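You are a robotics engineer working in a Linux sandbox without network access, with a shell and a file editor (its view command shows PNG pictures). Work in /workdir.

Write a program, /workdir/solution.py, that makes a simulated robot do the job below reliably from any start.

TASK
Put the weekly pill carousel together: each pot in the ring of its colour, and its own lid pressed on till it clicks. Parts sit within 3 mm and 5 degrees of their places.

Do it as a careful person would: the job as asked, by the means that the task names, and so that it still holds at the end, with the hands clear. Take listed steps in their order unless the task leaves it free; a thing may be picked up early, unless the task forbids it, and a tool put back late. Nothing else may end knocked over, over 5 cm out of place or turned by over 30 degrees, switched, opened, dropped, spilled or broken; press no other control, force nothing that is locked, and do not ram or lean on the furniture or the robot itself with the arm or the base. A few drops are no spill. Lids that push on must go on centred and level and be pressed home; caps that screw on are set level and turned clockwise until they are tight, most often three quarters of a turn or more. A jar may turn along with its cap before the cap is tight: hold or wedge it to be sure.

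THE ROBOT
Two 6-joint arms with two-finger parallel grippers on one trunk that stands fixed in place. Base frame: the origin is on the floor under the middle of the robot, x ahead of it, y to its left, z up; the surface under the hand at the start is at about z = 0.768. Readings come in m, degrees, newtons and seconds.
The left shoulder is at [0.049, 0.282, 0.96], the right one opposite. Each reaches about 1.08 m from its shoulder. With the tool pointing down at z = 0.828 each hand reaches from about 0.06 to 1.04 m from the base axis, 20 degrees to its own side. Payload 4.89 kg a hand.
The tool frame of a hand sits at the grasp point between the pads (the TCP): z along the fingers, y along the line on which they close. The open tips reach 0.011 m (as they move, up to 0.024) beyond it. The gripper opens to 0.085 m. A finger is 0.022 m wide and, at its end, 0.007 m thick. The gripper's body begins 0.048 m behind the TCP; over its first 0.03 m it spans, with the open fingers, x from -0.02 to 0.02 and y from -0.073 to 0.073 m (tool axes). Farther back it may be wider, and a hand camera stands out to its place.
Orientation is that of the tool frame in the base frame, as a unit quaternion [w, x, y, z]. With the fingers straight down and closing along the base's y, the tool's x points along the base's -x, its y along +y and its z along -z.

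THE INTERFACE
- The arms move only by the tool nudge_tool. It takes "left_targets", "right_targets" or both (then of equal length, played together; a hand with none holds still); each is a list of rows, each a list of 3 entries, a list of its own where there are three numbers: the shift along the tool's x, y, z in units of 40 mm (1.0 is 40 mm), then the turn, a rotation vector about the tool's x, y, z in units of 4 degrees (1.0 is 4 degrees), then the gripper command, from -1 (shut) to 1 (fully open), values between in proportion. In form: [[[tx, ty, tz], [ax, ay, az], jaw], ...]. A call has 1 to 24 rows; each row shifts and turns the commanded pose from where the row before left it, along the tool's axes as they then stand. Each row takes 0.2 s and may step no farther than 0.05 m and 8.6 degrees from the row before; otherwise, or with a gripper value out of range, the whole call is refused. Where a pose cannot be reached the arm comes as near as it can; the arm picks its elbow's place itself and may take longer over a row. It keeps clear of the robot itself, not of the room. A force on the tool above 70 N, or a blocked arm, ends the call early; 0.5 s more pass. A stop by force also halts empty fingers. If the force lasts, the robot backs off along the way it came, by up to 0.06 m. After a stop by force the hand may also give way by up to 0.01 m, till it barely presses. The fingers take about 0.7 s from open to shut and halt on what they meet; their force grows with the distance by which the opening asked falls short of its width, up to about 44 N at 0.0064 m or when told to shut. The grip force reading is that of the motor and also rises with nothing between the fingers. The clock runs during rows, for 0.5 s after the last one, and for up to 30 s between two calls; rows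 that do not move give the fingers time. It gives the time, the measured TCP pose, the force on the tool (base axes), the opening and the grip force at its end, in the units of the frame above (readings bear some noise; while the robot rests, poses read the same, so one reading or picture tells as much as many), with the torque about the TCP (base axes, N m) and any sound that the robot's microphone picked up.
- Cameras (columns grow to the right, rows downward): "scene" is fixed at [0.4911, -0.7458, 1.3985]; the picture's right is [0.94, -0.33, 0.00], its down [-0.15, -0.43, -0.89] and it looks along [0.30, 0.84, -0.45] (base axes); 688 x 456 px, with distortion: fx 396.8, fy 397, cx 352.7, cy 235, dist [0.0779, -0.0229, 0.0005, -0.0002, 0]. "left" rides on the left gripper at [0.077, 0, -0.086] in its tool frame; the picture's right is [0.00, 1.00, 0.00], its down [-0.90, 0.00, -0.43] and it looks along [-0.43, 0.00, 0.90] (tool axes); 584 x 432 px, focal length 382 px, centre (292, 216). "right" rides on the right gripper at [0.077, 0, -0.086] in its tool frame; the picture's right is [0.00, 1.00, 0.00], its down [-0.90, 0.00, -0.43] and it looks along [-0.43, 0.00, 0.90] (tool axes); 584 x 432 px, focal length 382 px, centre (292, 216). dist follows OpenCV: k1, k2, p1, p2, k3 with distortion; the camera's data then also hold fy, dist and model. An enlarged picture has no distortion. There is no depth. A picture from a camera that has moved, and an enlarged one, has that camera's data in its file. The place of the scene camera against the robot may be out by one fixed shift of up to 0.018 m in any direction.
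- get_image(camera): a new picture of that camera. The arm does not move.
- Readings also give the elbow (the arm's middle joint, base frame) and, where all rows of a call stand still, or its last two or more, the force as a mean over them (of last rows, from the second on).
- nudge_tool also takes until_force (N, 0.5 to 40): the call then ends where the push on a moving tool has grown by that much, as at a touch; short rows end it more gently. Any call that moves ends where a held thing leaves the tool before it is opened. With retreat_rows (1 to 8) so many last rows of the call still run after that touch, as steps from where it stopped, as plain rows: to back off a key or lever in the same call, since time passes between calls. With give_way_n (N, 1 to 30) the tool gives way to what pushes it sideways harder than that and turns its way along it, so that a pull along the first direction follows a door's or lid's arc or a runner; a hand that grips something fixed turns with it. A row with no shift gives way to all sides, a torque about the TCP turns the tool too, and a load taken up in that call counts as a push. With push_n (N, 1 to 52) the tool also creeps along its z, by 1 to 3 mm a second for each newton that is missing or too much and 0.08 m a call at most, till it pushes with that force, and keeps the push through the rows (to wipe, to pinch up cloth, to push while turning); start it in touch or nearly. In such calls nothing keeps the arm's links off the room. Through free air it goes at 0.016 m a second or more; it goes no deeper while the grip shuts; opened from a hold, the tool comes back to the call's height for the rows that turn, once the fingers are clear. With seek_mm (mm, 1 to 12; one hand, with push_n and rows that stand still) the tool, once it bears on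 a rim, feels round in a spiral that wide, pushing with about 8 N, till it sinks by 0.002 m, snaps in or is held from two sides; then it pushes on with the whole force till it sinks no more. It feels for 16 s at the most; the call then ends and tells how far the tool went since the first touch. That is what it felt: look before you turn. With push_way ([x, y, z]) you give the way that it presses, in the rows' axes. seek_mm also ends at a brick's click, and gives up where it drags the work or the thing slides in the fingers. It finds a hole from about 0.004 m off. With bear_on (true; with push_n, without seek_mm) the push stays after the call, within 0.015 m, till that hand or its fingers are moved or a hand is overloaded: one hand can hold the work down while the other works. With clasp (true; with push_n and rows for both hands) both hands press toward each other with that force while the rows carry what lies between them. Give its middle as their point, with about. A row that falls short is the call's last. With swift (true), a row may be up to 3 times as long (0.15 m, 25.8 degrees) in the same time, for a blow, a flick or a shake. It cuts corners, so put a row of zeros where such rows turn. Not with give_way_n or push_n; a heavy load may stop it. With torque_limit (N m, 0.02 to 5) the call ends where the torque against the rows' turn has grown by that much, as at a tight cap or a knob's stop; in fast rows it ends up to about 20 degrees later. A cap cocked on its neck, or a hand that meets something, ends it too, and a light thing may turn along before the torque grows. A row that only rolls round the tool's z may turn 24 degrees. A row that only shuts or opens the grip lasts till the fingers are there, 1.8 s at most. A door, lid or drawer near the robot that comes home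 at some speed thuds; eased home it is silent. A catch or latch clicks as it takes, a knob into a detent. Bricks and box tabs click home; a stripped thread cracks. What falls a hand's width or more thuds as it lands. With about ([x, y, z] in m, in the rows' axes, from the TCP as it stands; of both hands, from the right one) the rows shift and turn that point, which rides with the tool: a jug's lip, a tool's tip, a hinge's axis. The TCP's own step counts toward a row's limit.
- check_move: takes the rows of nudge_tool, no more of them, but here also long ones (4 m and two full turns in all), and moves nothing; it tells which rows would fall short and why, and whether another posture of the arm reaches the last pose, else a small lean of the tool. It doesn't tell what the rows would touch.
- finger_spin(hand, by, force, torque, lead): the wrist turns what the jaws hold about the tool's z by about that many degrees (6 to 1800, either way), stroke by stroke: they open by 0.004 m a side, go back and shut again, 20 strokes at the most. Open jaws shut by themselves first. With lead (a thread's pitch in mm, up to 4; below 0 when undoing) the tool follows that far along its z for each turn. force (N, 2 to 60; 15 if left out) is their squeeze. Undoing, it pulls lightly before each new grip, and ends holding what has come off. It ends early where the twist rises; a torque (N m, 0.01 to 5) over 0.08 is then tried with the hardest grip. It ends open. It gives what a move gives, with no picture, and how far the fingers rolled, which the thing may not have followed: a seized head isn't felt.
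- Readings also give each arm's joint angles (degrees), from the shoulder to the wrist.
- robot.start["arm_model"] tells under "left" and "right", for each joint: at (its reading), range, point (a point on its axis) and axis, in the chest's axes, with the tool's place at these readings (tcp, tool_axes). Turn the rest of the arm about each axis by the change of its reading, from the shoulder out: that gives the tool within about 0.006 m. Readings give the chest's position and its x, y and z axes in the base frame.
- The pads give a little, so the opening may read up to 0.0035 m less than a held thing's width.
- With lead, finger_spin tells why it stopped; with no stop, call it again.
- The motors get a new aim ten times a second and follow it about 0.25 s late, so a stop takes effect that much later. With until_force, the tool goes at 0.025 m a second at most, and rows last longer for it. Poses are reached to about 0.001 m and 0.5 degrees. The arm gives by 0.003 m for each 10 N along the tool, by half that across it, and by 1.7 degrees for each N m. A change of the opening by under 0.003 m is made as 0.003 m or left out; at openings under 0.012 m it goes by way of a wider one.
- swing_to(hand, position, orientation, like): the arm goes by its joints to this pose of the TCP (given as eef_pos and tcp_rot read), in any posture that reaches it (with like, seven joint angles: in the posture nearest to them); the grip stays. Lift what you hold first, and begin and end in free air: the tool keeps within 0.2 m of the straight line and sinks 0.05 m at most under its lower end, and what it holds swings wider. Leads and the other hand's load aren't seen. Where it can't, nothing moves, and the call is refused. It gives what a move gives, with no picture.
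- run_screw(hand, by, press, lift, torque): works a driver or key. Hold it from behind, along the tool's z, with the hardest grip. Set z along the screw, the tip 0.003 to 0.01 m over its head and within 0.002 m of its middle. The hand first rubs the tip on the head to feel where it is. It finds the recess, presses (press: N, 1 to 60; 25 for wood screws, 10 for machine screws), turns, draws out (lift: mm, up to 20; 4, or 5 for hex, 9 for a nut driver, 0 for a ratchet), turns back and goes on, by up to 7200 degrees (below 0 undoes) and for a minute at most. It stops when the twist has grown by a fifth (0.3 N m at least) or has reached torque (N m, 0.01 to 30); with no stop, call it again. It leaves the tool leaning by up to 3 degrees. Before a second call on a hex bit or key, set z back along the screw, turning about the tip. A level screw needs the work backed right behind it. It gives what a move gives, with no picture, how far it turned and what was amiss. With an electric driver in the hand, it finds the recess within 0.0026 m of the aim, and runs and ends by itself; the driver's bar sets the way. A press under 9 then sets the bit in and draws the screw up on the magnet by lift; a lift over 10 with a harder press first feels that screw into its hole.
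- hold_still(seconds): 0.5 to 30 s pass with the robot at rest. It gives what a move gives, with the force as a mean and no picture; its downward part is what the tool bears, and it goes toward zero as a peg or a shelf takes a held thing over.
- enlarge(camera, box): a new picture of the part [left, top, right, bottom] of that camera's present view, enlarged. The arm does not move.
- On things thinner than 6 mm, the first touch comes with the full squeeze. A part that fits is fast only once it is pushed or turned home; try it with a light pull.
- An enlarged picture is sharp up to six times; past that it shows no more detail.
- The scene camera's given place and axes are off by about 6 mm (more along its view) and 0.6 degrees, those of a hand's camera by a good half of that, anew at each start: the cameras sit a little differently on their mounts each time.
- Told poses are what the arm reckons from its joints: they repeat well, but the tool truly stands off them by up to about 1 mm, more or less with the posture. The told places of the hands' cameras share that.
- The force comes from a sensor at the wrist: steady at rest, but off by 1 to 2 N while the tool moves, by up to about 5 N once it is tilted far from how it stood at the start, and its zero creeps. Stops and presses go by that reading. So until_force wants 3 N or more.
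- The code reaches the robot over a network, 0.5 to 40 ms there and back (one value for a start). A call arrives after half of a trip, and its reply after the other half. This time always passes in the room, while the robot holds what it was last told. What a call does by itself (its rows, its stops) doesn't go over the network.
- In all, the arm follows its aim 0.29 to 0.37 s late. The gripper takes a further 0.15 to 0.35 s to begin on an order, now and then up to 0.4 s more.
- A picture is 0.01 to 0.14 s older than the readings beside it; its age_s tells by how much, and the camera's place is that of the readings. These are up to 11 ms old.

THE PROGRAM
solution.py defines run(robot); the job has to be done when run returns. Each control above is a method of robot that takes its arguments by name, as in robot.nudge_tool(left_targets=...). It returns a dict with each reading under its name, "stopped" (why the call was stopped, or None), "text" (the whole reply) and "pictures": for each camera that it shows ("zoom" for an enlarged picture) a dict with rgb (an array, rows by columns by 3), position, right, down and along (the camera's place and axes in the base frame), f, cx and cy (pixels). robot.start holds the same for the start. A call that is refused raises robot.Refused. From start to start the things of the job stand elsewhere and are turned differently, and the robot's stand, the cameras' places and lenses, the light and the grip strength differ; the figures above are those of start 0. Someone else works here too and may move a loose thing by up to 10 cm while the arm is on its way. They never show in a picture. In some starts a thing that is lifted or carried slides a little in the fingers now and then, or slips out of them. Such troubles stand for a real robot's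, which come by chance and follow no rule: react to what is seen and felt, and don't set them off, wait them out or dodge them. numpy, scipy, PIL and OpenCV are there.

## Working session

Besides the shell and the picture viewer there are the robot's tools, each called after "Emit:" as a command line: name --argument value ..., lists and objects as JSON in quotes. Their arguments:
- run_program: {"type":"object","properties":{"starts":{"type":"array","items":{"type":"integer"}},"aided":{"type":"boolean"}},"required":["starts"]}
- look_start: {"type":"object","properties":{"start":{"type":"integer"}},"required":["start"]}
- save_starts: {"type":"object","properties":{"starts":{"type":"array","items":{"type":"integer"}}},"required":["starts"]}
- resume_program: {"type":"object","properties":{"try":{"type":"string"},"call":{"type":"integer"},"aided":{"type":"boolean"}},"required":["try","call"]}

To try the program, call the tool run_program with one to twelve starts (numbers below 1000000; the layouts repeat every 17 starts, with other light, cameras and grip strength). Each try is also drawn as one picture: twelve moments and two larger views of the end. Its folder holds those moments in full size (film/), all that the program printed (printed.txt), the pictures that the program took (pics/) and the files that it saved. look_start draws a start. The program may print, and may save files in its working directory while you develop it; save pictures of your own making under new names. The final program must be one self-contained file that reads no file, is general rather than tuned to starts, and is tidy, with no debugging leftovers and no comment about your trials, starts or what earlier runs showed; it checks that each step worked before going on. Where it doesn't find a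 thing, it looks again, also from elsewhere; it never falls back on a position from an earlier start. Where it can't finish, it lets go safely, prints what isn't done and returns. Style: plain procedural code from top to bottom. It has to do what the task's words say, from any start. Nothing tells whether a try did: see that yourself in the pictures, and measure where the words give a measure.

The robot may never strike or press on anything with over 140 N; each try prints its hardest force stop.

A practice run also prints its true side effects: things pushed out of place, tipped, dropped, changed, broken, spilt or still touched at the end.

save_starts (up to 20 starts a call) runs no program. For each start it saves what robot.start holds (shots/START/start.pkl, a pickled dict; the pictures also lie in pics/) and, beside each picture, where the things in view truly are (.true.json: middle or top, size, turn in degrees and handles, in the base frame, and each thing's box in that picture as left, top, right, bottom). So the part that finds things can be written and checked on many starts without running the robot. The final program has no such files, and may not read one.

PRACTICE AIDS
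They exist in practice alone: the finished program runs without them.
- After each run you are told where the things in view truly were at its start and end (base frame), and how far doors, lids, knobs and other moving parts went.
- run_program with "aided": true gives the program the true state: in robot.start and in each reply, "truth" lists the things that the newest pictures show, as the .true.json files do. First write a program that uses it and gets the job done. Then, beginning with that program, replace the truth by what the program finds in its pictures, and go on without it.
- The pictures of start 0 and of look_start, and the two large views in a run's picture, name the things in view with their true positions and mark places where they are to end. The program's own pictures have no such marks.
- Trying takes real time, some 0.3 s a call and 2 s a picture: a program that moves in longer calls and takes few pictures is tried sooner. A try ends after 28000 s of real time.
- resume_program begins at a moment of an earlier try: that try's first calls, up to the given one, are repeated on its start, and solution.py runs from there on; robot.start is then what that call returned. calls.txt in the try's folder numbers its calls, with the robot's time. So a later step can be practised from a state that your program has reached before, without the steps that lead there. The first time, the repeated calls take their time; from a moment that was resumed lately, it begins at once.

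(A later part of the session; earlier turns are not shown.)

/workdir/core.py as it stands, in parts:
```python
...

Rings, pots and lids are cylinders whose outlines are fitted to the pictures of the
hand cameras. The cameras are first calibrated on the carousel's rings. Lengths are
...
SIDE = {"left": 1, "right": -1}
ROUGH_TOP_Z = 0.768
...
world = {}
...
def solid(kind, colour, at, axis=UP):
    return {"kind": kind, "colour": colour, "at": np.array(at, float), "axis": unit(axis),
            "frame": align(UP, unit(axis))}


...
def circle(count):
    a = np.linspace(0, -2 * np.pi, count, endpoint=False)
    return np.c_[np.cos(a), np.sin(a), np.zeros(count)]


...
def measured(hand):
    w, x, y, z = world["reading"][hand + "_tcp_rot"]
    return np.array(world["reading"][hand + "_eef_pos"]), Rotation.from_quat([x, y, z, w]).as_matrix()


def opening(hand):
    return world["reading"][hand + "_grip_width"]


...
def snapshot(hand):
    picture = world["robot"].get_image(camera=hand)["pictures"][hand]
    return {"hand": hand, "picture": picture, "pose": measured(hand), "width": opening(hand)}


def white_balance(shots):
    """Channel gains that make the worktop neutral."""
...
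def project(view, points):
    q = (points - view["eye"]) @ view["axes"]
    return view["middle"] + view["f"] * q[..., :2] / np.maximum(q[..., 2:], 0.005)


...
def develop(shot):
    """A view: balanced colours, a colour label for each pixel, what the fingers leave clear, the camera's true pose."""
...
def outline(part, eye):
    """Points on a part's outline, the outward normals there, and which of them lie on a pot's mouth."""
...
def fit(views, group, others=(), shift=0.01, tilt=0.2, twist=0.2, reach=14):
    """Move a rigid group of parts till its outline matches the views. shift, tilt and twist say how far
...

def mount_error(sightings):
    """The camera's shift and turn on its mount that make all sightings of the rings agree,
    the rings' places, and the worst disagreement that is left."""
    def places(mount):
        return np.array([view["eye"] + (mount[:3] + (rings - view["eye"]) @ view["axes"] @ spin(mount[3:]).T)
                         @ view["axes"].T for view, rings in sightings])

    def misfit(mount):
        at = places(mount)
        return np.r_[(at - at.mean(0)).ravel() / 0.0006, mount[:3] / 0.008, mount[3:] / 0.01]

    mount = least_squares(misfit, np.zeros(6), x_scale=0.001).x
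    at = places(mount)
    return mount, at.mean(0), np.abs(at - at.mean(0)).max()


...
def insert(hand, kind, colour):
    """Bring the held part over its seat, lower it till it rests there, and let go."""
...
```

Emit:
run_program --starts '[1,8,12,13,16,5]'

```text
start 1: the program ran to its end; ended at 672 s after 403 calls; force stops 0; side effects: none; picture: runs/008_start1/film.png
truly, at the start (base frame, m): pill carousel base middle [0.887, 0.079, 0.78], turned -9.0 degrees; red pill pot middle [0.775, 0.281, 0.788], turned -87.0 degrees; orange pill pot middle [0.919, 0.219, 0.788], turned -87.0 degrees; yellow pill pot middle [0.867, 0.414, 0.786], turned -76.0 degrees; green pill pot middle [0.724, 0.211, 0.785], turned 9.0 degrees; blue pill pot middle [0.953, 0.291, 0.788], turned 113.0 degrees; purple pill pot middle [0.849, 0.215, 0.788], turned -87.0 degrees; pink pill pot middle [0.845, 0.285, 0.788], turned -87.0 degrees; red pot lid middle [0.983, -0.231, 0.774], turned -128.0 degrees; orange pot lid middle [0.852, -0.062, 0.775], turned -170.0 degrees; yellow pot lid middle [0.87, -0.134, 0.775], turned -87.0 degrees; green pot lid middle [0.935, -0.06, 0.775], turned -87.0 degrees; blue pot lid middle [0.719, -0.118, 0.769], turned 47.0 degrees; purple pot lid middle [0.827, -0.222, 0.775], turned -82.0 degrees; pink pot lid middle [0.942, -0.161, 0.775], turned -104.0 degrees; tablet middle [0.769, -0.355, 0.77], turned 3.0 degrees
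truly, at the end (base frame, m): pill carousel base middle [0.881, 0.078, 0.78], turned -9.0 degrees; red pill pot middle [0.889, 0.135, 0.796], turned -82.0 degrees; orange pill pot middle [0.931, 0.107, 0.796], turned -95.0 degrees; yellow pill pot middle [0.935, 0.056, 0.796], turned 150.0 degrees; green pill pot middle [0.897, 0.022, 0.796], turned 24.0 degrees; blue pill pot middle [0.847, 0.031, 0.796], turned 108.0 degrees; purple pill pot middle [0.823, 0.074, 0.796], turned -148.0 degrees; pink pill pot middle [0.841, 0.121, 0.796], turned -85.0 degrees; red pot lid middle [0.889, 0.135, 0.813], turned -93.0 degrees; orange pot lid middle [0.931, 0.107, 0.813], turned 148.0 degrees; yellow pot lid middle [0.935, 0.056, 0.813], turned -26.0 degrees; green pot lid middle [0.897, 0.022, 0.813], turned -83.0 degrees; blue pot lid middle [0.847, 0.031, 0.813], turned 32.0 degrees; purple pot lid middle [0.823, 0.074, 0.813], turned 67.0 degrees; pink pot lid middle [0.841, 0.121, 0.813], turned -86.0 degrees; orange towel middle [0.629, -0.637, 0.785], its own corners [[0.705, -0.638, 0.767], [0.62, -0.717, 0.766], [0.627, -0.758, 0.782], [0.553, -0.577, 0.767]], 27% lying open
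truly, parts that move: sunday lid turns from 0 (shut) to 115 (open) degrees: -0 at the start, -0 to -0 on the way, -0 at the end; ultraviolet sanitiser start button slides from 0 (shut) to 3 (open) mm: -0 at the start, -0 to -0 on the way, -0 at the end; top tablet drawer slides from 0 (shut) to 380 (open) mm: 0 at the start, 0 to 0 on the way, 0 at the end; ultraviolet sanitiser lid turns from 0 (shut) to 105 (open) degrees: -0 at the start, -0 to -0 on the way, -0 at the end; hearing aid dryer start button slides from 0 (shut) to 3 (open) mm: -0 at the start, -0 to -0 on the way, -0 at the end; battery charger lid turns from 0 (shut) to 105 (open) degrees: -0 at the start, -0 to -0 on the way, -0 at the end
Every pot is in its ring and every lid has clicked on.

start 8: the program ran to its end; ended at 691 s after 426 calls; force stops 0; side effects: none; picture: runs/008_start8/film.png
truly, at the start (base frame, m): pill carousel base middle [0.87, -0.061, 0.779], turned -97.0 degrees; red pill pot middle [0.825, 0.156, 0.787], turned -97.0 degrees; orange pill pot middle [0.956, 0.07, 0.787], turned -97.0 degrees; yellow pill pot middle [0.943, 0.239, 0.787], turned -23.0 degrees; green pill pot middle [0.737, 0.127, 0.781], turned 2.0 degrees; blue pill pot middle [0.964, 0.14, 0.787], turned -97.0 degrees; purple pill pot middle [0.856, 0.095, 0.787], turned -69.0 degrees; pink pill pot middle [1.022, 0.172, 0.784], turned 85.0 degrees; red pot lid middle [0.925, -0.285, 0.774], turned 92.0 degrees; orange pot lid middle [0.782, -0.281, 0.774], turned 177.0 degrees; yellow pot lid middle [0.845, -0.269, 0.774], turned -97.0 degrees; green pot lid middle [0.923, -0.208, 0.774], turned -97.0 degrees; blue pot lid middle [0.88, -0.352, 0.774], turned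 131.0 degrees; purple pot lid middle [0.703, -0.24, 0.768], turned -75.0 degrees; pink pot lid middle [0.796, -0.347, 0.774], turned -35.0 degrees; tablet middle [0.707, -0.469, 0.77], turned -7.0 degrees
truly, at the end (base frame, m): pill carousel base middle [0.86, -0.061, 0.779], turned -96.0 degrees; red pill pot middle [0.918, -0.067, 0.795], turned -112.0 degrees; orange pill pot middle [0.892, -0.11, 0.795], turned -94.0 degrees; yellow pill pot middle [0.841, -0.116, 0.795], turned -88.0 degrees; green pill pot middle [0.806, -0.08, 0.795], turned 6.0 degrees; blue pill pot middle [0.811, -0.031, 0.795], turned -46.0 degrees; purple pill pot middle [0.853, -0.004, 0.795], turned -65.0 degrees; pink pill pot middle [0.901, -0.019, 0.795], turned 60.0 degrees; red pot lid middle [0.918, -0.067, 0.812], turned -173.0 degrees; orange pot lid middle [0.892, -0.11, 0.812], turned -158.0 degrees; yellow pot lid middle [0.841, -0.116, 0.812], turned -97.0 degrees; green pot lid middle [0.806, -0.08, 0.812], turned -136.0 degrees; blue pot lid middle [0.811, -0.031, 0.812], turned -128.0 degrees; purple pot lid middle [0.853, -0.004, 0.812], turned -83.0 degrees; pink pot lid middle [0.901, -0.019, 0.812], turned 10.0 degrees; orange towel middle [0.52, -0.721, 0.784], its own corners [[0.595, -0.736, 0.766], [0.497, -0.799, 0.766], [0.497, -0.84, 0.781], [0.456, -0.65, 0.766]], 27% lying open
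truly, parts that move: sunday lid turns from 0 (shut) to 115 (open) degrees: -0 at the start, -0 to -0 on the way, -0 at the end; ultraviolet sanitiser start button slides from 0 (shut) to 3 (open) mm: -0 at the start, -0 to -0 on the way, -0 at the end; hearing aid dryer start button slides from 0 (shut) to 3 (open) mm: -0 at the start, -0 to -0 on the way, -0 at the end
purple pot: it is no longer where it was
red lid: stopped in row 3 (right hand): the held thing left the tool; the commanded pose is now the measured one
Every pot is in its ring and every lid has clicked on.

start 12: the program ran to its end; ended at 669 s after 406 calls; force stops 0; side effects: none; picture: runs/008_start12/film.png
truly, at the start (base frame, m): pill carousel base middle [0.855, -0.031, 0.784], turned -84.0 degrees; red pill pot middle [0.764, 0.171, 0.792], turned -84.0 degrees; orange pill pot middle [0.91, 0.116, 0.792], turned -84.0 degrees; yellow pill pot middle [0.87, 0.312, 0.79], turned -82.0 degrees; green pill pot middle [0.747, 0.11, 0.792], turned 162.0 degrees; blue pill pot middle [0.903, 0.185, 0.792], turned -84.0 degrees; purple pill pot middle [0.84, 0.109, 0.792], turned -84.0 degrees; pink pill pot middle [0.833, 0.178, 0.792], turned -84.0 degrees; red pot lid middle [0.846, -0.321, 0.779], turned -6.0 degrees; orange pot lid middle [0.799, -0.177, 0.779], turned -84.0 degrees; yellow pot lid middle [0.913, -0.275, 0.779], turned 23.0 degrees; green pot lid middle [0.967, -0.192, 0.779], turned 122.0 degrees; blue pot lid middle [0.993, -0.388, 0.773], turned -150.0 degrees; purple pot lid middle [0.79, -0.247, 0.779], turned 141.0 degrees; pink pot lid middle [0.869, -0.17, 0.779], turned -84.0 degrees; tablet middle [0.785, -0.465, 0.774],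 turned 6.0 degrees
truly, at the end (base frame, m): pill carousel base middle [0.85, -0.029, 0.784], turned -84.0 degrees; red pill pot middle [0.907, -0.023, 0.8], turned -79.0 degrees; orange pill pot middle [0.89, -0.071, 0.8], turned -147.0 degrees; yellow pill pot middle [0.843, -0.086, 0.8], turned -148.0 degrees; green pill pot middle [0.8, -0.059, 0.8], turned 157.0 degrees; blue pill pot middle [0.795, -0.009, 0.8], turned -133.0 degrees; purple pill pot middle [0.831, 0.025, 0.8], turned -84.0 degrees; pink pill pot middle [0.881, 0.019, 0.8], turned -94.0 degrees; red pot lid middle [0.907, -0.023, 0.817], turned 66.0 degrees; orange pot lid middle [0.89, -0.071, 0.817], turned -62.0 degrees; yellow pot lid middle [0.843, -0.086, 0.817], turned 28.0 degrees; green pot lid middle [0.8, -0.059, 0.817], turned 90.0 degrees; blue pot lid middle [0.795, -0.009, 0.817], turned -62.0 degrees; purple pot lid middle [0.831, 0.025, 0.817], turned 147.0 degrees; pink pot lid middle [0.881, 0.019, 0.817], turned -104.0 degrees; orange towel middle [0.657, -0.752, 0.789], its own corners [[0.733, -0.75, 0.771], [0.652, -0.832, 0.77], [0.661, -0.873, 0.786], [0.579, -0.696, 0.771]], 27% lying open
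truly, parts that move: ultraviolet sanitiser start button slides from 0 (shut) to 3 (open) mm: -0 at the start, -0 to -0 on the way, -0 at the end; sunday lid turns from 0 (shut) to 115 (open) degrees: -0 at the start, -0 to -0 on the way, -0 at the end; hearing aid dryer start button slides from 0 (shut) to 3 (open) mm: -0 at the start, -0 to -0 on the way, -0 at the end
yellow lid: it is not in the fingers
Every pot is in its ring and every lid has clicked on.

start 13: the program ran to its end; ended at 828 s after 512 calls; force stops 0; side effects: none; picture: runs/008_start13/film.png
truly, at the start (base frame, m): pill carousel base middle [0.727, 0.02, 0.79], turned -84.0 degrees; red pill pot middle [0.635, 0.221, 0.798], turned -84.0 degrees; orange pill pot middle [0.781, 0.166, 0.798], turned -84.0 degrees; yellow pill pot middle [0.745, 0.324, 0.798], turned 61.0 degrees; green pill pot middle [0.564, 0.11, 0.792], turned 109.0 degrees; blue pill pot middle [0.774, 0.236, 0.798], turned -84.0 degrees; purple pill pot middle [0.712, 0.159, 0.798], turned -84.0 degrees; pink pill pot middle [0.816, 0.342, 0.796], turned -70.0 degrees; red pot lid middle [0.854, -0.176, 0.786], turned -142.0 degrees; orange pot lid middle [0.721, -0.15, 0.786], turned -66.0 degrees; yellow pot lid middle [0.861, -0.25, 0.786], turned 139.0 degrees; green pot lid middle [0.812, -0.112, 0.786], turned -84.0 degrees; blue pot lid middle [0.675, -0.254, 0.786], turned -137.0 degrees; purple pot lid middle [0.763, -0.272, 0.786], turned -10.0 degrees; pink pot lid middle [0.595, -0.2, 0.78], turned 156.0 degrees; water jug middle [0.698, 0.462, 0.842], turned 26.0 degrees
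truly, at the end (base frame, m): pill carousel base middle [0.724, 0.021, 0.79], turned -83.0 degrees; red pill pot middle [0.782, 0.028, 0.806], turned -86.0 degrees; orange pill pot middle [0.765, -0.02, 0.806], turned -61.0 degrees; yellow pill pot middle [0.717, -0.037, 0.806], turned 12.0 degrees; green pill pot middle [0.675, -0.01, 0.806], turned 111.0 degrees; blue pill pot middle [0.67, 0.04, 0.806], turned -116.0 degrees; purple pill pot middle [0.704, 0.075, 0.806], turned -84.0 degrees; pink pill pot middle [0.755, 0.07, 0.806], turned -114.0 degrees; red pot lid middle [0.782, 0.028, 0.823], turned 149.0 degrees; orange pot lid middle [0.765, -0.02, 0.823], turned -34.0 degrees; yellow pot lid middle [0.717, -0.037, 0.823], turned 175.0 degrees; green pot lid middle [0.675, -0.01, 0.823], turned -122.0 degrees; blue pot lid middle [0.67, 0.04, 0.823], turned -22.0 degrees; purple pot lid middle [0.704, 0.075, 0.823], turned -2.0 degrees; pink pot lid middle [0.755, 0.07, 0.823], turned 38.0 degrees; folded glasses middle [0.394, 0.647, 0.795], turned -44.0 degrees
truly, parts that move: ultraviolet sanitiser lid turns from 0 (shut) to 105 (open) degrees: -0 at the start, -0 to -0 on the way, -0 at the end; ultraviolet sanitiser start button slides from 0 (shut) to 3 (open) mm: -0 at the start, -0 to -0 on the way, -0 at the end; sunday lid turns from 0 (shut) to 115 (open) degrees: -0 at the start, -0 to -0 on the way, -0 at the end; hearing aid dryer start button slides from 0 (shut) to 3 (open) mm: -0 at the start, -0 to -0 on the way, -0 at the end; top tablet drawer slides from 0 (shut) to 380 (open) mm: 0 at the start, 0 to 0 on the way, 0 at the end; tablet dispenser dose button slides from 0 (shut) to 3 (open) mm: -0 at the start, -0 to -0 on the way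, -0 at the end
pink lid: stopped in row 8 (right hand): the held thing left the tool; the commanded pose is now the measured one
pink lid: stopped in row 12 (right hand): the held thing left the tool; the commanded pose is now the measured one
pink lid: it cannot be put there as it is held
purple lid: it is not in the fingers
Every pot is in its ring and every lid has clicked on.

start 16: the program ran to its end; ended at 822 s after 493 calls; force stops 0; side effects: none; picture: runs/008_start16/film.png
truly, at the start (base frame, m): pill carousel base middle [0.887, -0.063, 0.785], turned -95.0 degrees; red pill pot middle [1.031, 0.213, 0.79], turned -162.0 degrees; orange pill pot middle [0.968, 0.07, 0.793], turned -95.0 degrees; yellow pill pot middle [0.945, 0.213, 0.793], turned -95.0 degrees; green pill pot middle [0.689, 0.133, 0.787], turned -47.0 degrees; blue pill pot middle [0.974, 0.14, 0.793], turned -95.0 degrees; purple pill pot middle [0.898, 0.076, 0.793], turned -95.0 degrees; pink pill pot middle [0.904, 0.146, 0.793], turned -95.0 degrees; red pot lid middle [0.961, -0.292, 0.78], turned -72.0 degrees; orange pot lid middle [0.715, -0.256, 0.774], turned -20.0 degrees; yellow pot lid middle [0.934, -0.391, 0.78], turned -9.0 degrees; green pot lid middle [0.827, -0.389, 0.78], turned -13.0 degrees; blue pot lid middle [0.87, -0.225, 0.78], turned -18.0 degrees; purple pot lid middle [0.759, -0.36, 0.78], turned 12.0 degrees; pink pot lid middle [0.944, -0.218, 0.78], turned 1.0 degrees; water jug middle [0.943, 0.376, 0.836], turned 15.0 degrees
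truly, at the end (base frame, m): pill carousel base middle [0.88, -0.063, 0.785], turned -94.0 degrees; red pill pot middle [0.938, -0.068, 0.801], turned 168.0 degrees; orange pill pot middle [0.912, -0.111, 0.801], turned -114.0 degrees; yellow pill pot middle [0.863, -0.118, 0.801], turned 168.0 degrees; green pill pot middle [0.826, -0.084, 0.801], turned -56.0 degrees; blue pill pot middle [0.83, -0.034, 0.801], turned -56.0 degrees; purple pill pot middle [0.872, -0.005, 0.801], turned -103.0 degrees; pink pill pot middle [0.919, -0.02, 0.801], turned -119.0 degrees; red pot lid middle [0.938, -0.068, 0.817], turned 6.0 degrees; orange pot lid middle [0.912, -0.111, 0.817], turned 9.0 degrees; yellow pot lid middle [0.863, -0.118, 0.817], turned 44.0 degrees; green pot lid middle [0.826, -0.084, 0.817], turned 34.0 degrees; blue pot lid middle [0.83, -0.034, 0.817], turned 26.0 degrees; pink pot lid middle [0.919, -0.02, 0.817], turned -31.0 degrees; folded glasses middle [0.679, 0.616, 0.789], turned -55.0 degrees; orange towel middle [0.561, -0.736, 0.79], its own corners [[0.636, -0.748, 0.772], [0.541, -0.815, 0.771], [0.542, -0.856, 0.787], [0.494, -0.667, 0.772]], 27% lying open
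truly, parts that move: sunday lid turns from 0 (shut) to 115 (open) degrees: -0 at the start, -0 to -0 on the way, -0 at the end; ultraviolet sanitiser start button slides from 0 (shut) to 3 (open) mm: -0 at the start, -0 to -0 on the way, -0 at the end; top tablet drawer slides from 0 (shut) to 380 (open) mm: 0 at the start, 0 to 0 on the way, 0 at the end; hearing aid dryer start button slides from 0 (shut) to 3 (open) mm: -0 at the start, -0 to -0 on the way, -0 at the end
yellow lid: it is no longer where it was
yellow lid: it is no longer where it was
pink lid: it is not in the fingers
pink lid: it was not found
Every pot is in its ring and every lid has clicked on.

start 5: the program ran to its end; ended at 670 s after 426 calls; force stops 0; side effects: none; picture: runs/008_start5/film.png
truly, at the start (base frame, m): pill carousel base middle [0.737, -0.097, 0.782], turned -87.0 degrees; red pill pot middle [0.657, 0.11, 0.79], turned -87.0 degrees; orange pill pot middle [0.795, 0.057, 0.79], turned -142.0 degrees; yellow pill pot middle [0.752, 0.218, 0.79], turned 174.0 degrees; green pill pot middle [0.61, 0.043, 0.788], turned -92.0 degrees; blue pill pot middle [0.848, 0.188, 0.788], turned 128.0 degrees; purple pill pot middle [0.73, 0.043, 0.79], turned -87.0 degrees; pink pill pot middle [0.727, 0.113, 0.79], turned -87.0 degrees; red pot lid middle [0.711, -0.437, 0.776], turned 135.0 degrees; orange pot lid middle [0.598, -0.376, 0.772], turned -102.0 degrees; yellow pot lid middle [0.591, -0.304, 0.772], turned -100.0 degrees; green pot lid middle [0.849, -0.301, 0.778], turned 168.0 degrees; blue pot lid middle [0.706, -0.363, 0.778], turned 25.0 degrees; purple pot lid middle [0.823, -0.414, 0.778], turned 19.0 degrees; pink pot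 lid middle [0.671, -0.248, 0.778], turned -14.0 degrees; water jug middle [0.736, 0.347, 0.834], turned 23.0 degrees
truly, at the end (base frame, m): pill carousel base middle [0.734, -0.098, 0.782], turned -88.0 degrees; red pill pot middle [0.792, -0.096, 0.798], turned -88.0 degrees; orange pill pot middle [0.772, -0.142, 0.798], turned -131.0 degrees; yellow pill pot middle [0.723, -0.155, 0.798], turned 119.0 degrees; green pill pot middle [0.682, -0.124, 0.798], turned -88.0 degrees; blue pill pot middle [0.681, -0.074, 0.798], turned 55.0 degrees; purple pill pot middle [0.719, -0.041, 0.798], turned -94.0 degrees; pink pill pot middle [0.769, -0.051, 0.798], turned -103.0 degrees; red pot lid middle [0.792, -0.096, 0.815], turned -73.0 degrees; orange pot lid middle [0.772, -0.142, 0.815], turned -82.0 degrees; yellow pot lid middle [0.723, -0.155, 0.815], turned -105.0 degrees; green pot lid middle [0.682, -0.124, 0.815], turned 140.0 degrees; blue pot lid middle [0.681, -0.074, 0.815], turned 78.0 degrees; purple pot lid middle [0.719, -0.041, 0.815], turned 67.0 degrees; pink pot lid middle [0.769, -0.051, 0.815], turned -35.0 degrees; folded glasses middle [0.444, 0.551, 0.787], turned -47.0 degrees
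truly, parts that move: ultrasonic denture bath lid turns from 0 (shut) to 105 (open) degrees: -0 at the start, -0 to -0 on the way, -0 at the end; ultraviolet sanitiser start button slides from 0 (shut) to 3 (open) mm: -0 at the start, -0 to -0 on the way, -0 at the end; sunday lid turns from 0 (shut) to 115 (open) degrees: -0 at the start, -0 to -0 on the way, -0 at the end; hearing aid dryer start button slides from 0 (shut) to 3 (open) mm: -0 at the start, -0 to -0 on the way, -0 at the end; top tablet drawer slides from 0 (shut) to 380 (open) mm: 0 at the start, 0 to 0 on the way, 0 at the end; ultraviolet sanitiser lid turns from 0 (shut) to 105 (open) degrees: -0 at the start, -0 to -0 on the way, -0 at the end
purple pot: it is no longer where it was
green lid: it is no longer where it was
green lid: it is not in the fingers
Every pot is in its ring and every lid has clicked on.
```

```bash
cd /workdir; grep -n -B14 -A22 "RAISED" runs/008_start16/dbg.txt | cut -c1-210 | grep -v "robot: \[\]" | head -150
```

```text
162-[233] see_seat (right,lid,orange) -> <orange lid [ 912.4 -110.6  817.1] ax[-0.3  0.2 57.3]> 
163-[233]   offsets orange lid [0.8 0.2 0.1]
164-[234] feel_to (right,yaw19lean5,0.001) -> True off[-0.1  0.   5.3]
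165-[236] insert (right,lid,orange) -> None 
166-[238]   offsets orange lid [0.4 0.4 0.5]
167-[238] sits_home ((V),lid,orange) -> True 
168-[241] feel_to (right,yaw7lean15,0.0015) -> True off[-0.1 -0.1  7.3]
171-[245]    robot: ['heard: snap'] [-0.5, 1.1, 16.3] 0.8467
172-[247] press (right,orange) -> None 
173-[247] assemble (lid,orange) -> None 
174-[249] locate (lid,yellow) -> <yellow lid [ 928.3 -390.3  787.9] ax[ 6.   0.2 57. ]> 
175-[249] plan (<yellow lid [ 928.3 -390.3  787.9] ax[ 6.   0.2 57. ]>) -> (right,<yellow lid [ 0.5  0.  20.3] ax[-10.    0.  -56.4]>,<yellow lid [ 863.1 -118.5  817. ] ax[-0.3  0.2 57.3]>,True) 
176:[251] take (right,<yellow lid [ 0.5  0.  20.3] ax[-10.    0.  -56.4]>,<yellow lid [ 928.3 -390.3  787.9] ax[ 6.   0.2 57. ]>) RAISED Trouble('it is no longer where it was')
177-[252] recover () -> None 
178-[254] locate (lid,yellow) -> <yellow lid [ 929.4 -391.2  786.5] ax[ 7.4  0.2 56.8]> 
179-[254] plan (<yellow lid [ 929.4 -391.2  786.5] ax[ 7.4  0.2 56.8]>) -> (right,<yellow lid [ 0.5  0.  20.3] ax[-10.    0.  -56.4]>,<yellow lid [ 863.1 -118.5  817. ] ax[-0.3  0.2 57.3]>,True) 
180:[256] take (right,<yellow lid [ 0.5  0.  20.3] ax[-10.    0.  -56.4]>,<yellow lid [ 929.4 -391.2  786.5] ax[ 7.4  0.2 56.8]>) RAISED Trouble('it is no longer where it was')
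181-[257] recover () -> None 
182-[259] locate (lid,yellow) -> <yellow lid [ 930.5 -391.6  785.8] ax[ 6.9  0.2 56.9]> 
183-[259] plan (<yellow lid [ 930.5 -391.6  785.8] ax[ 6.9  0.2 56.9]>) -> (right,<yellow lid [ 0.5  0.  20.3] ax[-10.    0.  -56.4]>,<yellow lid [ 863.1 -118.5  817. ] ax[-0.3  0.2 57.3]>,True) 
184-[263] feel_to (right,yaw-49lean6,0.004) -> False off[-0.1 -0.6  0. ]
185-[264] feel_to (right,yaw-49lean6,0.002) -> False off[0.  0.8 0.1]
186-[266] take (right,<yellow lid [ 0.5  0.  20.3] ax[-10.    0.  -56.4]>,<yellow lid [ 930.5 -391.6  785.8] ax[ 6.9  0.2 56.9]>) -> None 
187-[268] see_hold <yellow lid [-1.4 -0.1 22.6] ax[ -5.8  -2.1 -57. ]>
188-[268] see_seat (right,lid,yellow) -> <yellow lid [ 863.5 -117.8  816.6] ax[-0.3  0.2 57.3]> 
189-[270] feel_to (right,yaw3lean7,0.004) -> False off[-0.   0.1 -0.2]
190-[271] see_hold <yellow lid [-1.4 -0.2 22.9] ax[ -5.   -2.5 -57. ]>
191-[271] see_seat (right,lid,yellow) -> <yellow lid [ 863.  -118.5  816.5] ax[-0.1 -0.1 57.3]> 
192-[271]   offsets yellow lid [ 0.1 -0.2  0.9]
193-[272] feel_to (right,yaw3lean7,0.001) -> True off[-0.  -0.3  5.9]
194-[274] insert (right,lid,yellow) -> None 
195-[276]   offsets yellow lid [0.4 0.5 0.4]
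196-[276] sits_home ((V),lid,yellow) -> True 
197-[279] feel_to (right,yaw4lean0,0.0015) -> True off[ 0.1 -0.4  8.7]
199-[282]    robot: ['heard: snap'] [-1.1, -0.5, 14.6] 0.8468
200-[284] press (right,yellow) -> None 
201-[284] assemble (lid,yellow) -> None 
202-[286] locate (lid,green) -> <green lid [ 828.7 -388.9  776.8] ax[-0.6 -0.5 57.3]> 
--
236-[330] insert (right,lid,blue) -> None 
237-[332]   offsets blue lid [0.9 0.5 0.3]
238-[332] sits_home ((V),lid,blue) -> True 
239-[335] feel_to (right,yaw46lean0,0.0015) -> True off[ 0.3 -0.5  9.1]
243-[340]    robot: ['heard: snap'] [-3.3, -0.7, 23.1] 0.8466
244-[342] press (right,blue) -> None 
245-[342] assemble (lid,blue) -> None 
246-[344] locate (lid,pink) -> <pink lid [ 939.5 -219.6  788. ] ax[ 4.3  3.1 57.1]> 
247-[344] plan (<pink lid [ 939.5 -219.6  788. ] ax[ 4.3  3.1 57.1]>) -> (right,<pink lid [ 5.4  0.  20.3] ax[-19.6   0.  -53.8]>,<pink lid [919.9 -20.8 816.5] ax[-0.4  0.  57.3]>,True) 
248-[348] feel_to (right,yaw12lean13,0.004) -> False off[ 0.1 -0.1  0.5]
249-[349] feel_to (right,yaw12lean13,0.002) -> False off[-0.8 -0.2  0.5]
250:[350] take (right,<pink lid [ 5.4  0.  20.3] ax[-19.6   0.  -53.8]>,<pink lid [ 939.5 -219.6  788. ] ax[ 4.3  3.1 57.1]>) RAISED Trouble('it is not in the fingers')
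251-[354] recover () -> None 
252-[358] inspect (lid,pink,[ 940.3 -220.4  788.8]) -> None 
253-[374] inspect (lid,pink,[ 953.2 -243.6  778.7]) -> None 
254-[378] inspect (lid,pink,[ 942.1 -245.7  786.8]) -> None 
255-[382] inspect (lid,pink,[ 950.1 -244.9  786.8]) -> None 
256-[400] inspect (lid,pink,[ 949.  -234.6  789.4]) -> None 
257-[404] inspect (lid,pink,[ 953.  -229.1  786.8]) -> None 
258:[404] search (lid,pink,[ 940.3 -220.4  788.8]) RAISED Trouble('it was not found')
259:[404] locate (lid,pink) RAISED Trouble('it was not found')
260-[405] recover () -> None 
261-[409] inspect (lid,pink,[ 940.3 -220.4  788.8]) -> None 
262-[425] inspect (lid,pink,[ 953.6 -243.5  778.5]) -> None 
263-[429] inspect (lid,pink,[ 950.3 -245.1  786.8]) -> None 
264-[433] inspect (lid,pink,[ 942.5 -247.1  786.8]) -> <pink lid [ 953.4 -243.5  779.2] ax[ 1.7 -0.  57.3]> 
265-[433] search (lid,pink,[ 940.3 -220.4  788.8]) -> <pink lid [ 953.4 -243.5  779.2] ax[ 1.7 -0.  57.3]> 
266-[433] locate (lid,pink) -> <pink lid [ 953.4 -243.5  779.2] ax[ 1.7 -0.  57.3]> 
267-[433] plan (<pink lid [ 953.4 -243.5  779.2] ax[ 1.7 -0.  57.3]>) -> (right,<pink lid [ 5.4  0.  20.3] ax[-19.6   0.  -53.8]>,<pink lid [920.3 -21.  816.1] ax[-0.2 -0.  57.3]>,True) 
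268-[437] feel_to (right,yaw-0lean19,0.004) -> False off[-0.2  0.4  0.3]
269-[438] feel_to (right,yaw-0lean19,0.002) -> False off[-0.2  0.  -0.6]
270-[440] take (right,<pink lid [ 5.4  0.  20.3] ax[-19.6   0.  -53.8]>,<pink lid [ 953.4 -243.5  779.2] ax[ 1.7 -0.  57.3]>) -> None 
271-[442] see_hold <pink lid [ 4.6 -0.  19.8] ax[-18.9  -0.  -54.1]>
272-[442] see_seat (right,lid,pink) -> <pink lid [919.9 -20.5 816.7] ax[-0.2  0.1 57.3]> 
273-[444] feel_to (right,yaw-35lean19,0.004) -> False off[-0.1  0.3  0.4]
274-[445] see_hold <pink lid [ 4.5  0.1 20.3] ax[-18.1   0.3 -54.4]>
275-[445] see_seat (right,lid,pink) -> <pink lid [920.3 -20.6 816.9] ax[-0.2  0.1 57.3]> 
276-[445]   offsets pink lid [ 0.3 -0.5  0.9]
277-[446] feel_to (right,yaw-35lean19,0.001) -> True off[-0.1  0.4  6. ]
278-[448] insert (right,lid,pink) -> None 
279-[450]   offsets pink lid [0.6 0.7 0.4]
280-[450] sits_home ((V),lid,pink) -> True 
281-[453] feel_to (right,yaw-33lean15,0.0015) -> True off[ 0.2 -0.   7.8]
```

View /workdir/runs/008_start16/film.png

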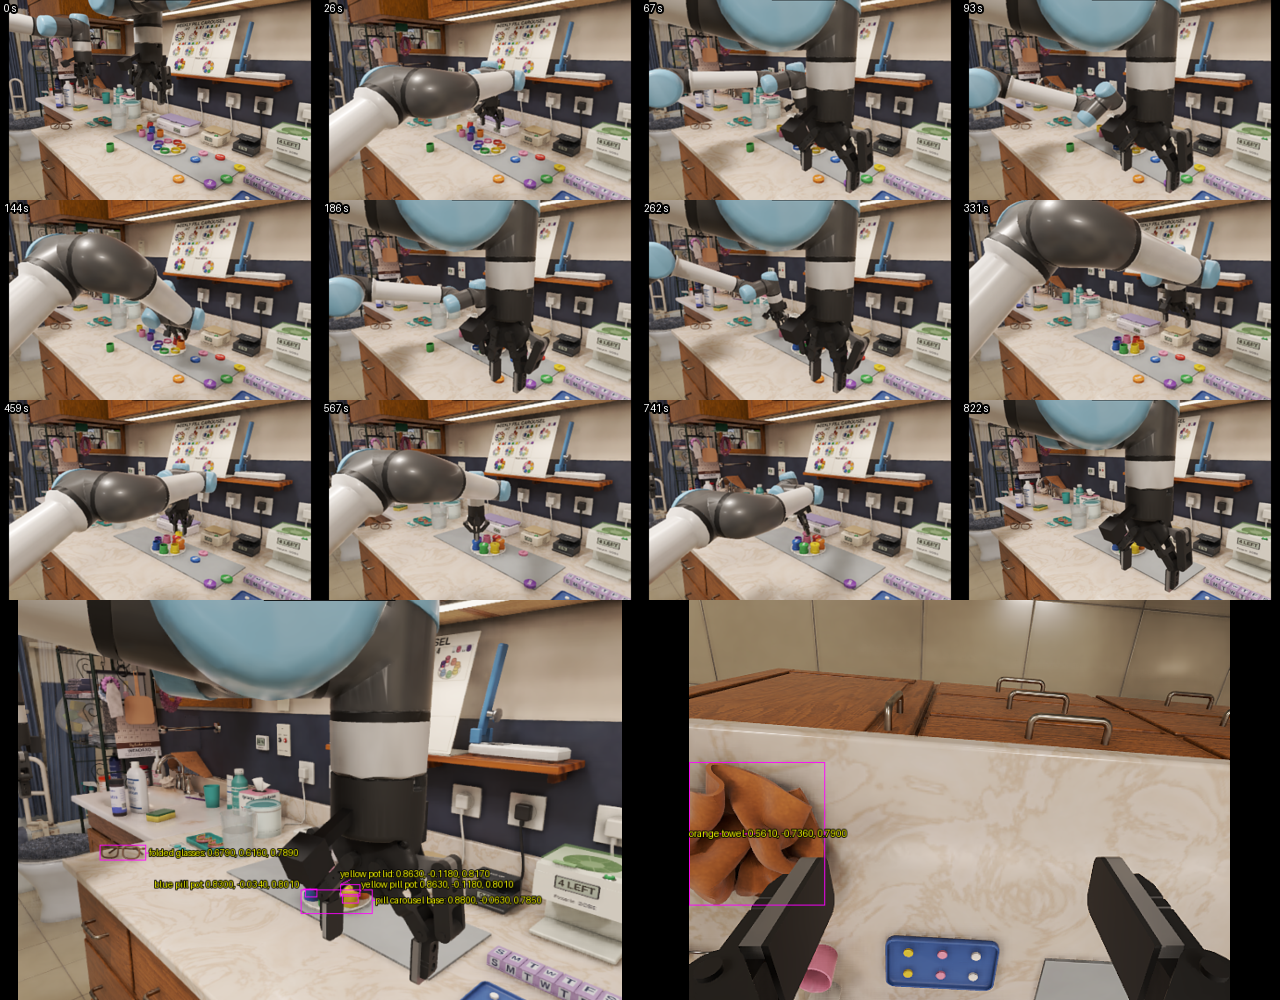

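```bash
cd /workdir && cat > tmp/rp.py <<'E'
"""replay helper: load a run; gives views by call index"""
import sys,pickle,re,numpy as np,cv2
sys.path.insert(0,'/workdir')
import core as C
from core import *
np.set_printoptions(precision=1,suppress=True,linewidth=200)
def load(run):
    start,rec=pickle.load(open(f'/workdir/runs/{run}/rec.pkl','rb'))
    world.clear()
    world.update({"start":start,"reading":start,"top":ROUGH_TOP_Z,"mount":{},"gains":{},"loose":{},"home":[],"rings":[]})
    shots={}; last=start
    for i,(n,k,r) in enumerate(rec):
        if n=='get_image':
            h=k['camera']; world['reading']=last
            shots[i+1]={"hand":h,"picture":r['pictures'][h],"pose":measured(h),"width":opening(h)}
        else: last=r
    for h in SIDE:
        world['gains'][h]=white_balance([s for s in shots.values() if s['hand']==h][:4])
    for l in open(f'/workdir/runs/{run}/dbg.txt'):
        if 'mount_error' in l:
            i=int(l[1:l.index(']')]); m=np.array([float(x) for x in l.split('-> ([')[1].split(']')[0].split()])/1e3
            world['mount'][shots[i]['hand']]=m
    return shots,rec
def crop(view,parts,at=None,half=50,scale=4,label=False):
    c=project(view,parts[0]['at'] if at is None else at)
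    img=(np.clip(view['rgb'],0,1)*255).astype('u1')
    if label:
        pal=np.zeros((256,3),'u1'); pal[:7]=[(255,0,0),(255,140,0),(255,255,0),(0,200,0),(0,0,255),(140,0,255),(255,130,200)]
        img=pal[view['label']]
    M=np.array([[scale,0,(half-c[0])*scale],[0,scale,(half-c[1])*scale]],'f4')
    out=cv2.warpAffine(img,M,(int(2*half*scale),)*2,flags=cv2.INTER_NEAREST if label else cv2.INTER_CUBIC)
    for p in parts:
        for q in project(view,outline(p,view['eye'])[0]):
            cv2.circle(out,tuple(int(x) for x in np.round(M@np.r_[q,1])),1,(255,255,255),-1)
    return out
def save(tiles,cols,name='/workdir/tmp/o.png'):
    while len(tiles)%cols: tiles.append(tiles[0]*0)
    cv2.imwrite(name,np.vstack([np.hstack(tiles[i:i+cols]) for i in range(0,len(tiles),cols)])[...,::-1])
E
cat > tmp/a.py <<'E'
from rp import *
shots,rec=load('008_start16')
T=[];L=[]
for i,c,at in [(249,'yellow',[.934,-.391,.7795]),(251,'yellow',[.934,-.391,.7795]),(344,'pink',[.944,-.218,.7795]),(346,'pink',[.944,-.218,.7795]),(372,'pink',[.9534,-.2435,.7795]),(374,'pink',[.9534,-.2435,.7795])]:
    v=develop(shots[i]); p=solid('lid',c,at)
    q,m=fit([v],[p],shift=.003,tilt=.08,reach=10); print(i,q[0]['at']*1e3,q[0]['axis']*57,m)
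    T.append(crop(v,[],at=p['at'],half=60,scale=2)); L.append(crop(v,q,at=p['at'],half=60,scale=2,label=True))
save(T+L,6)
E
cd tmp && python3 a.py
```

```text
249 [ 935.  -391.4  777.8] [ 1.8 -0.  57. ] 0.9069767441860465
251 [ 934.9 -391.3  777.7] [ 0.7 -0.8 57. ] 0.8571428571428571
344 [ 945.  -218.1  778.9] [ 0.7  0.2 57. ] 0.8837209302325582
346 [ 945.1 -218.1  778.3] [ 0.6  0.2 57. ] 0.9069767441860465
372 [ 953.9 -243.3  778.7] [ 0.4  0.3 57. ] 0.8571428571428571
374 [ 953.7 -243.7  778.6] [ 0.5 -0.3 57. ] 0.9047619047619048
```

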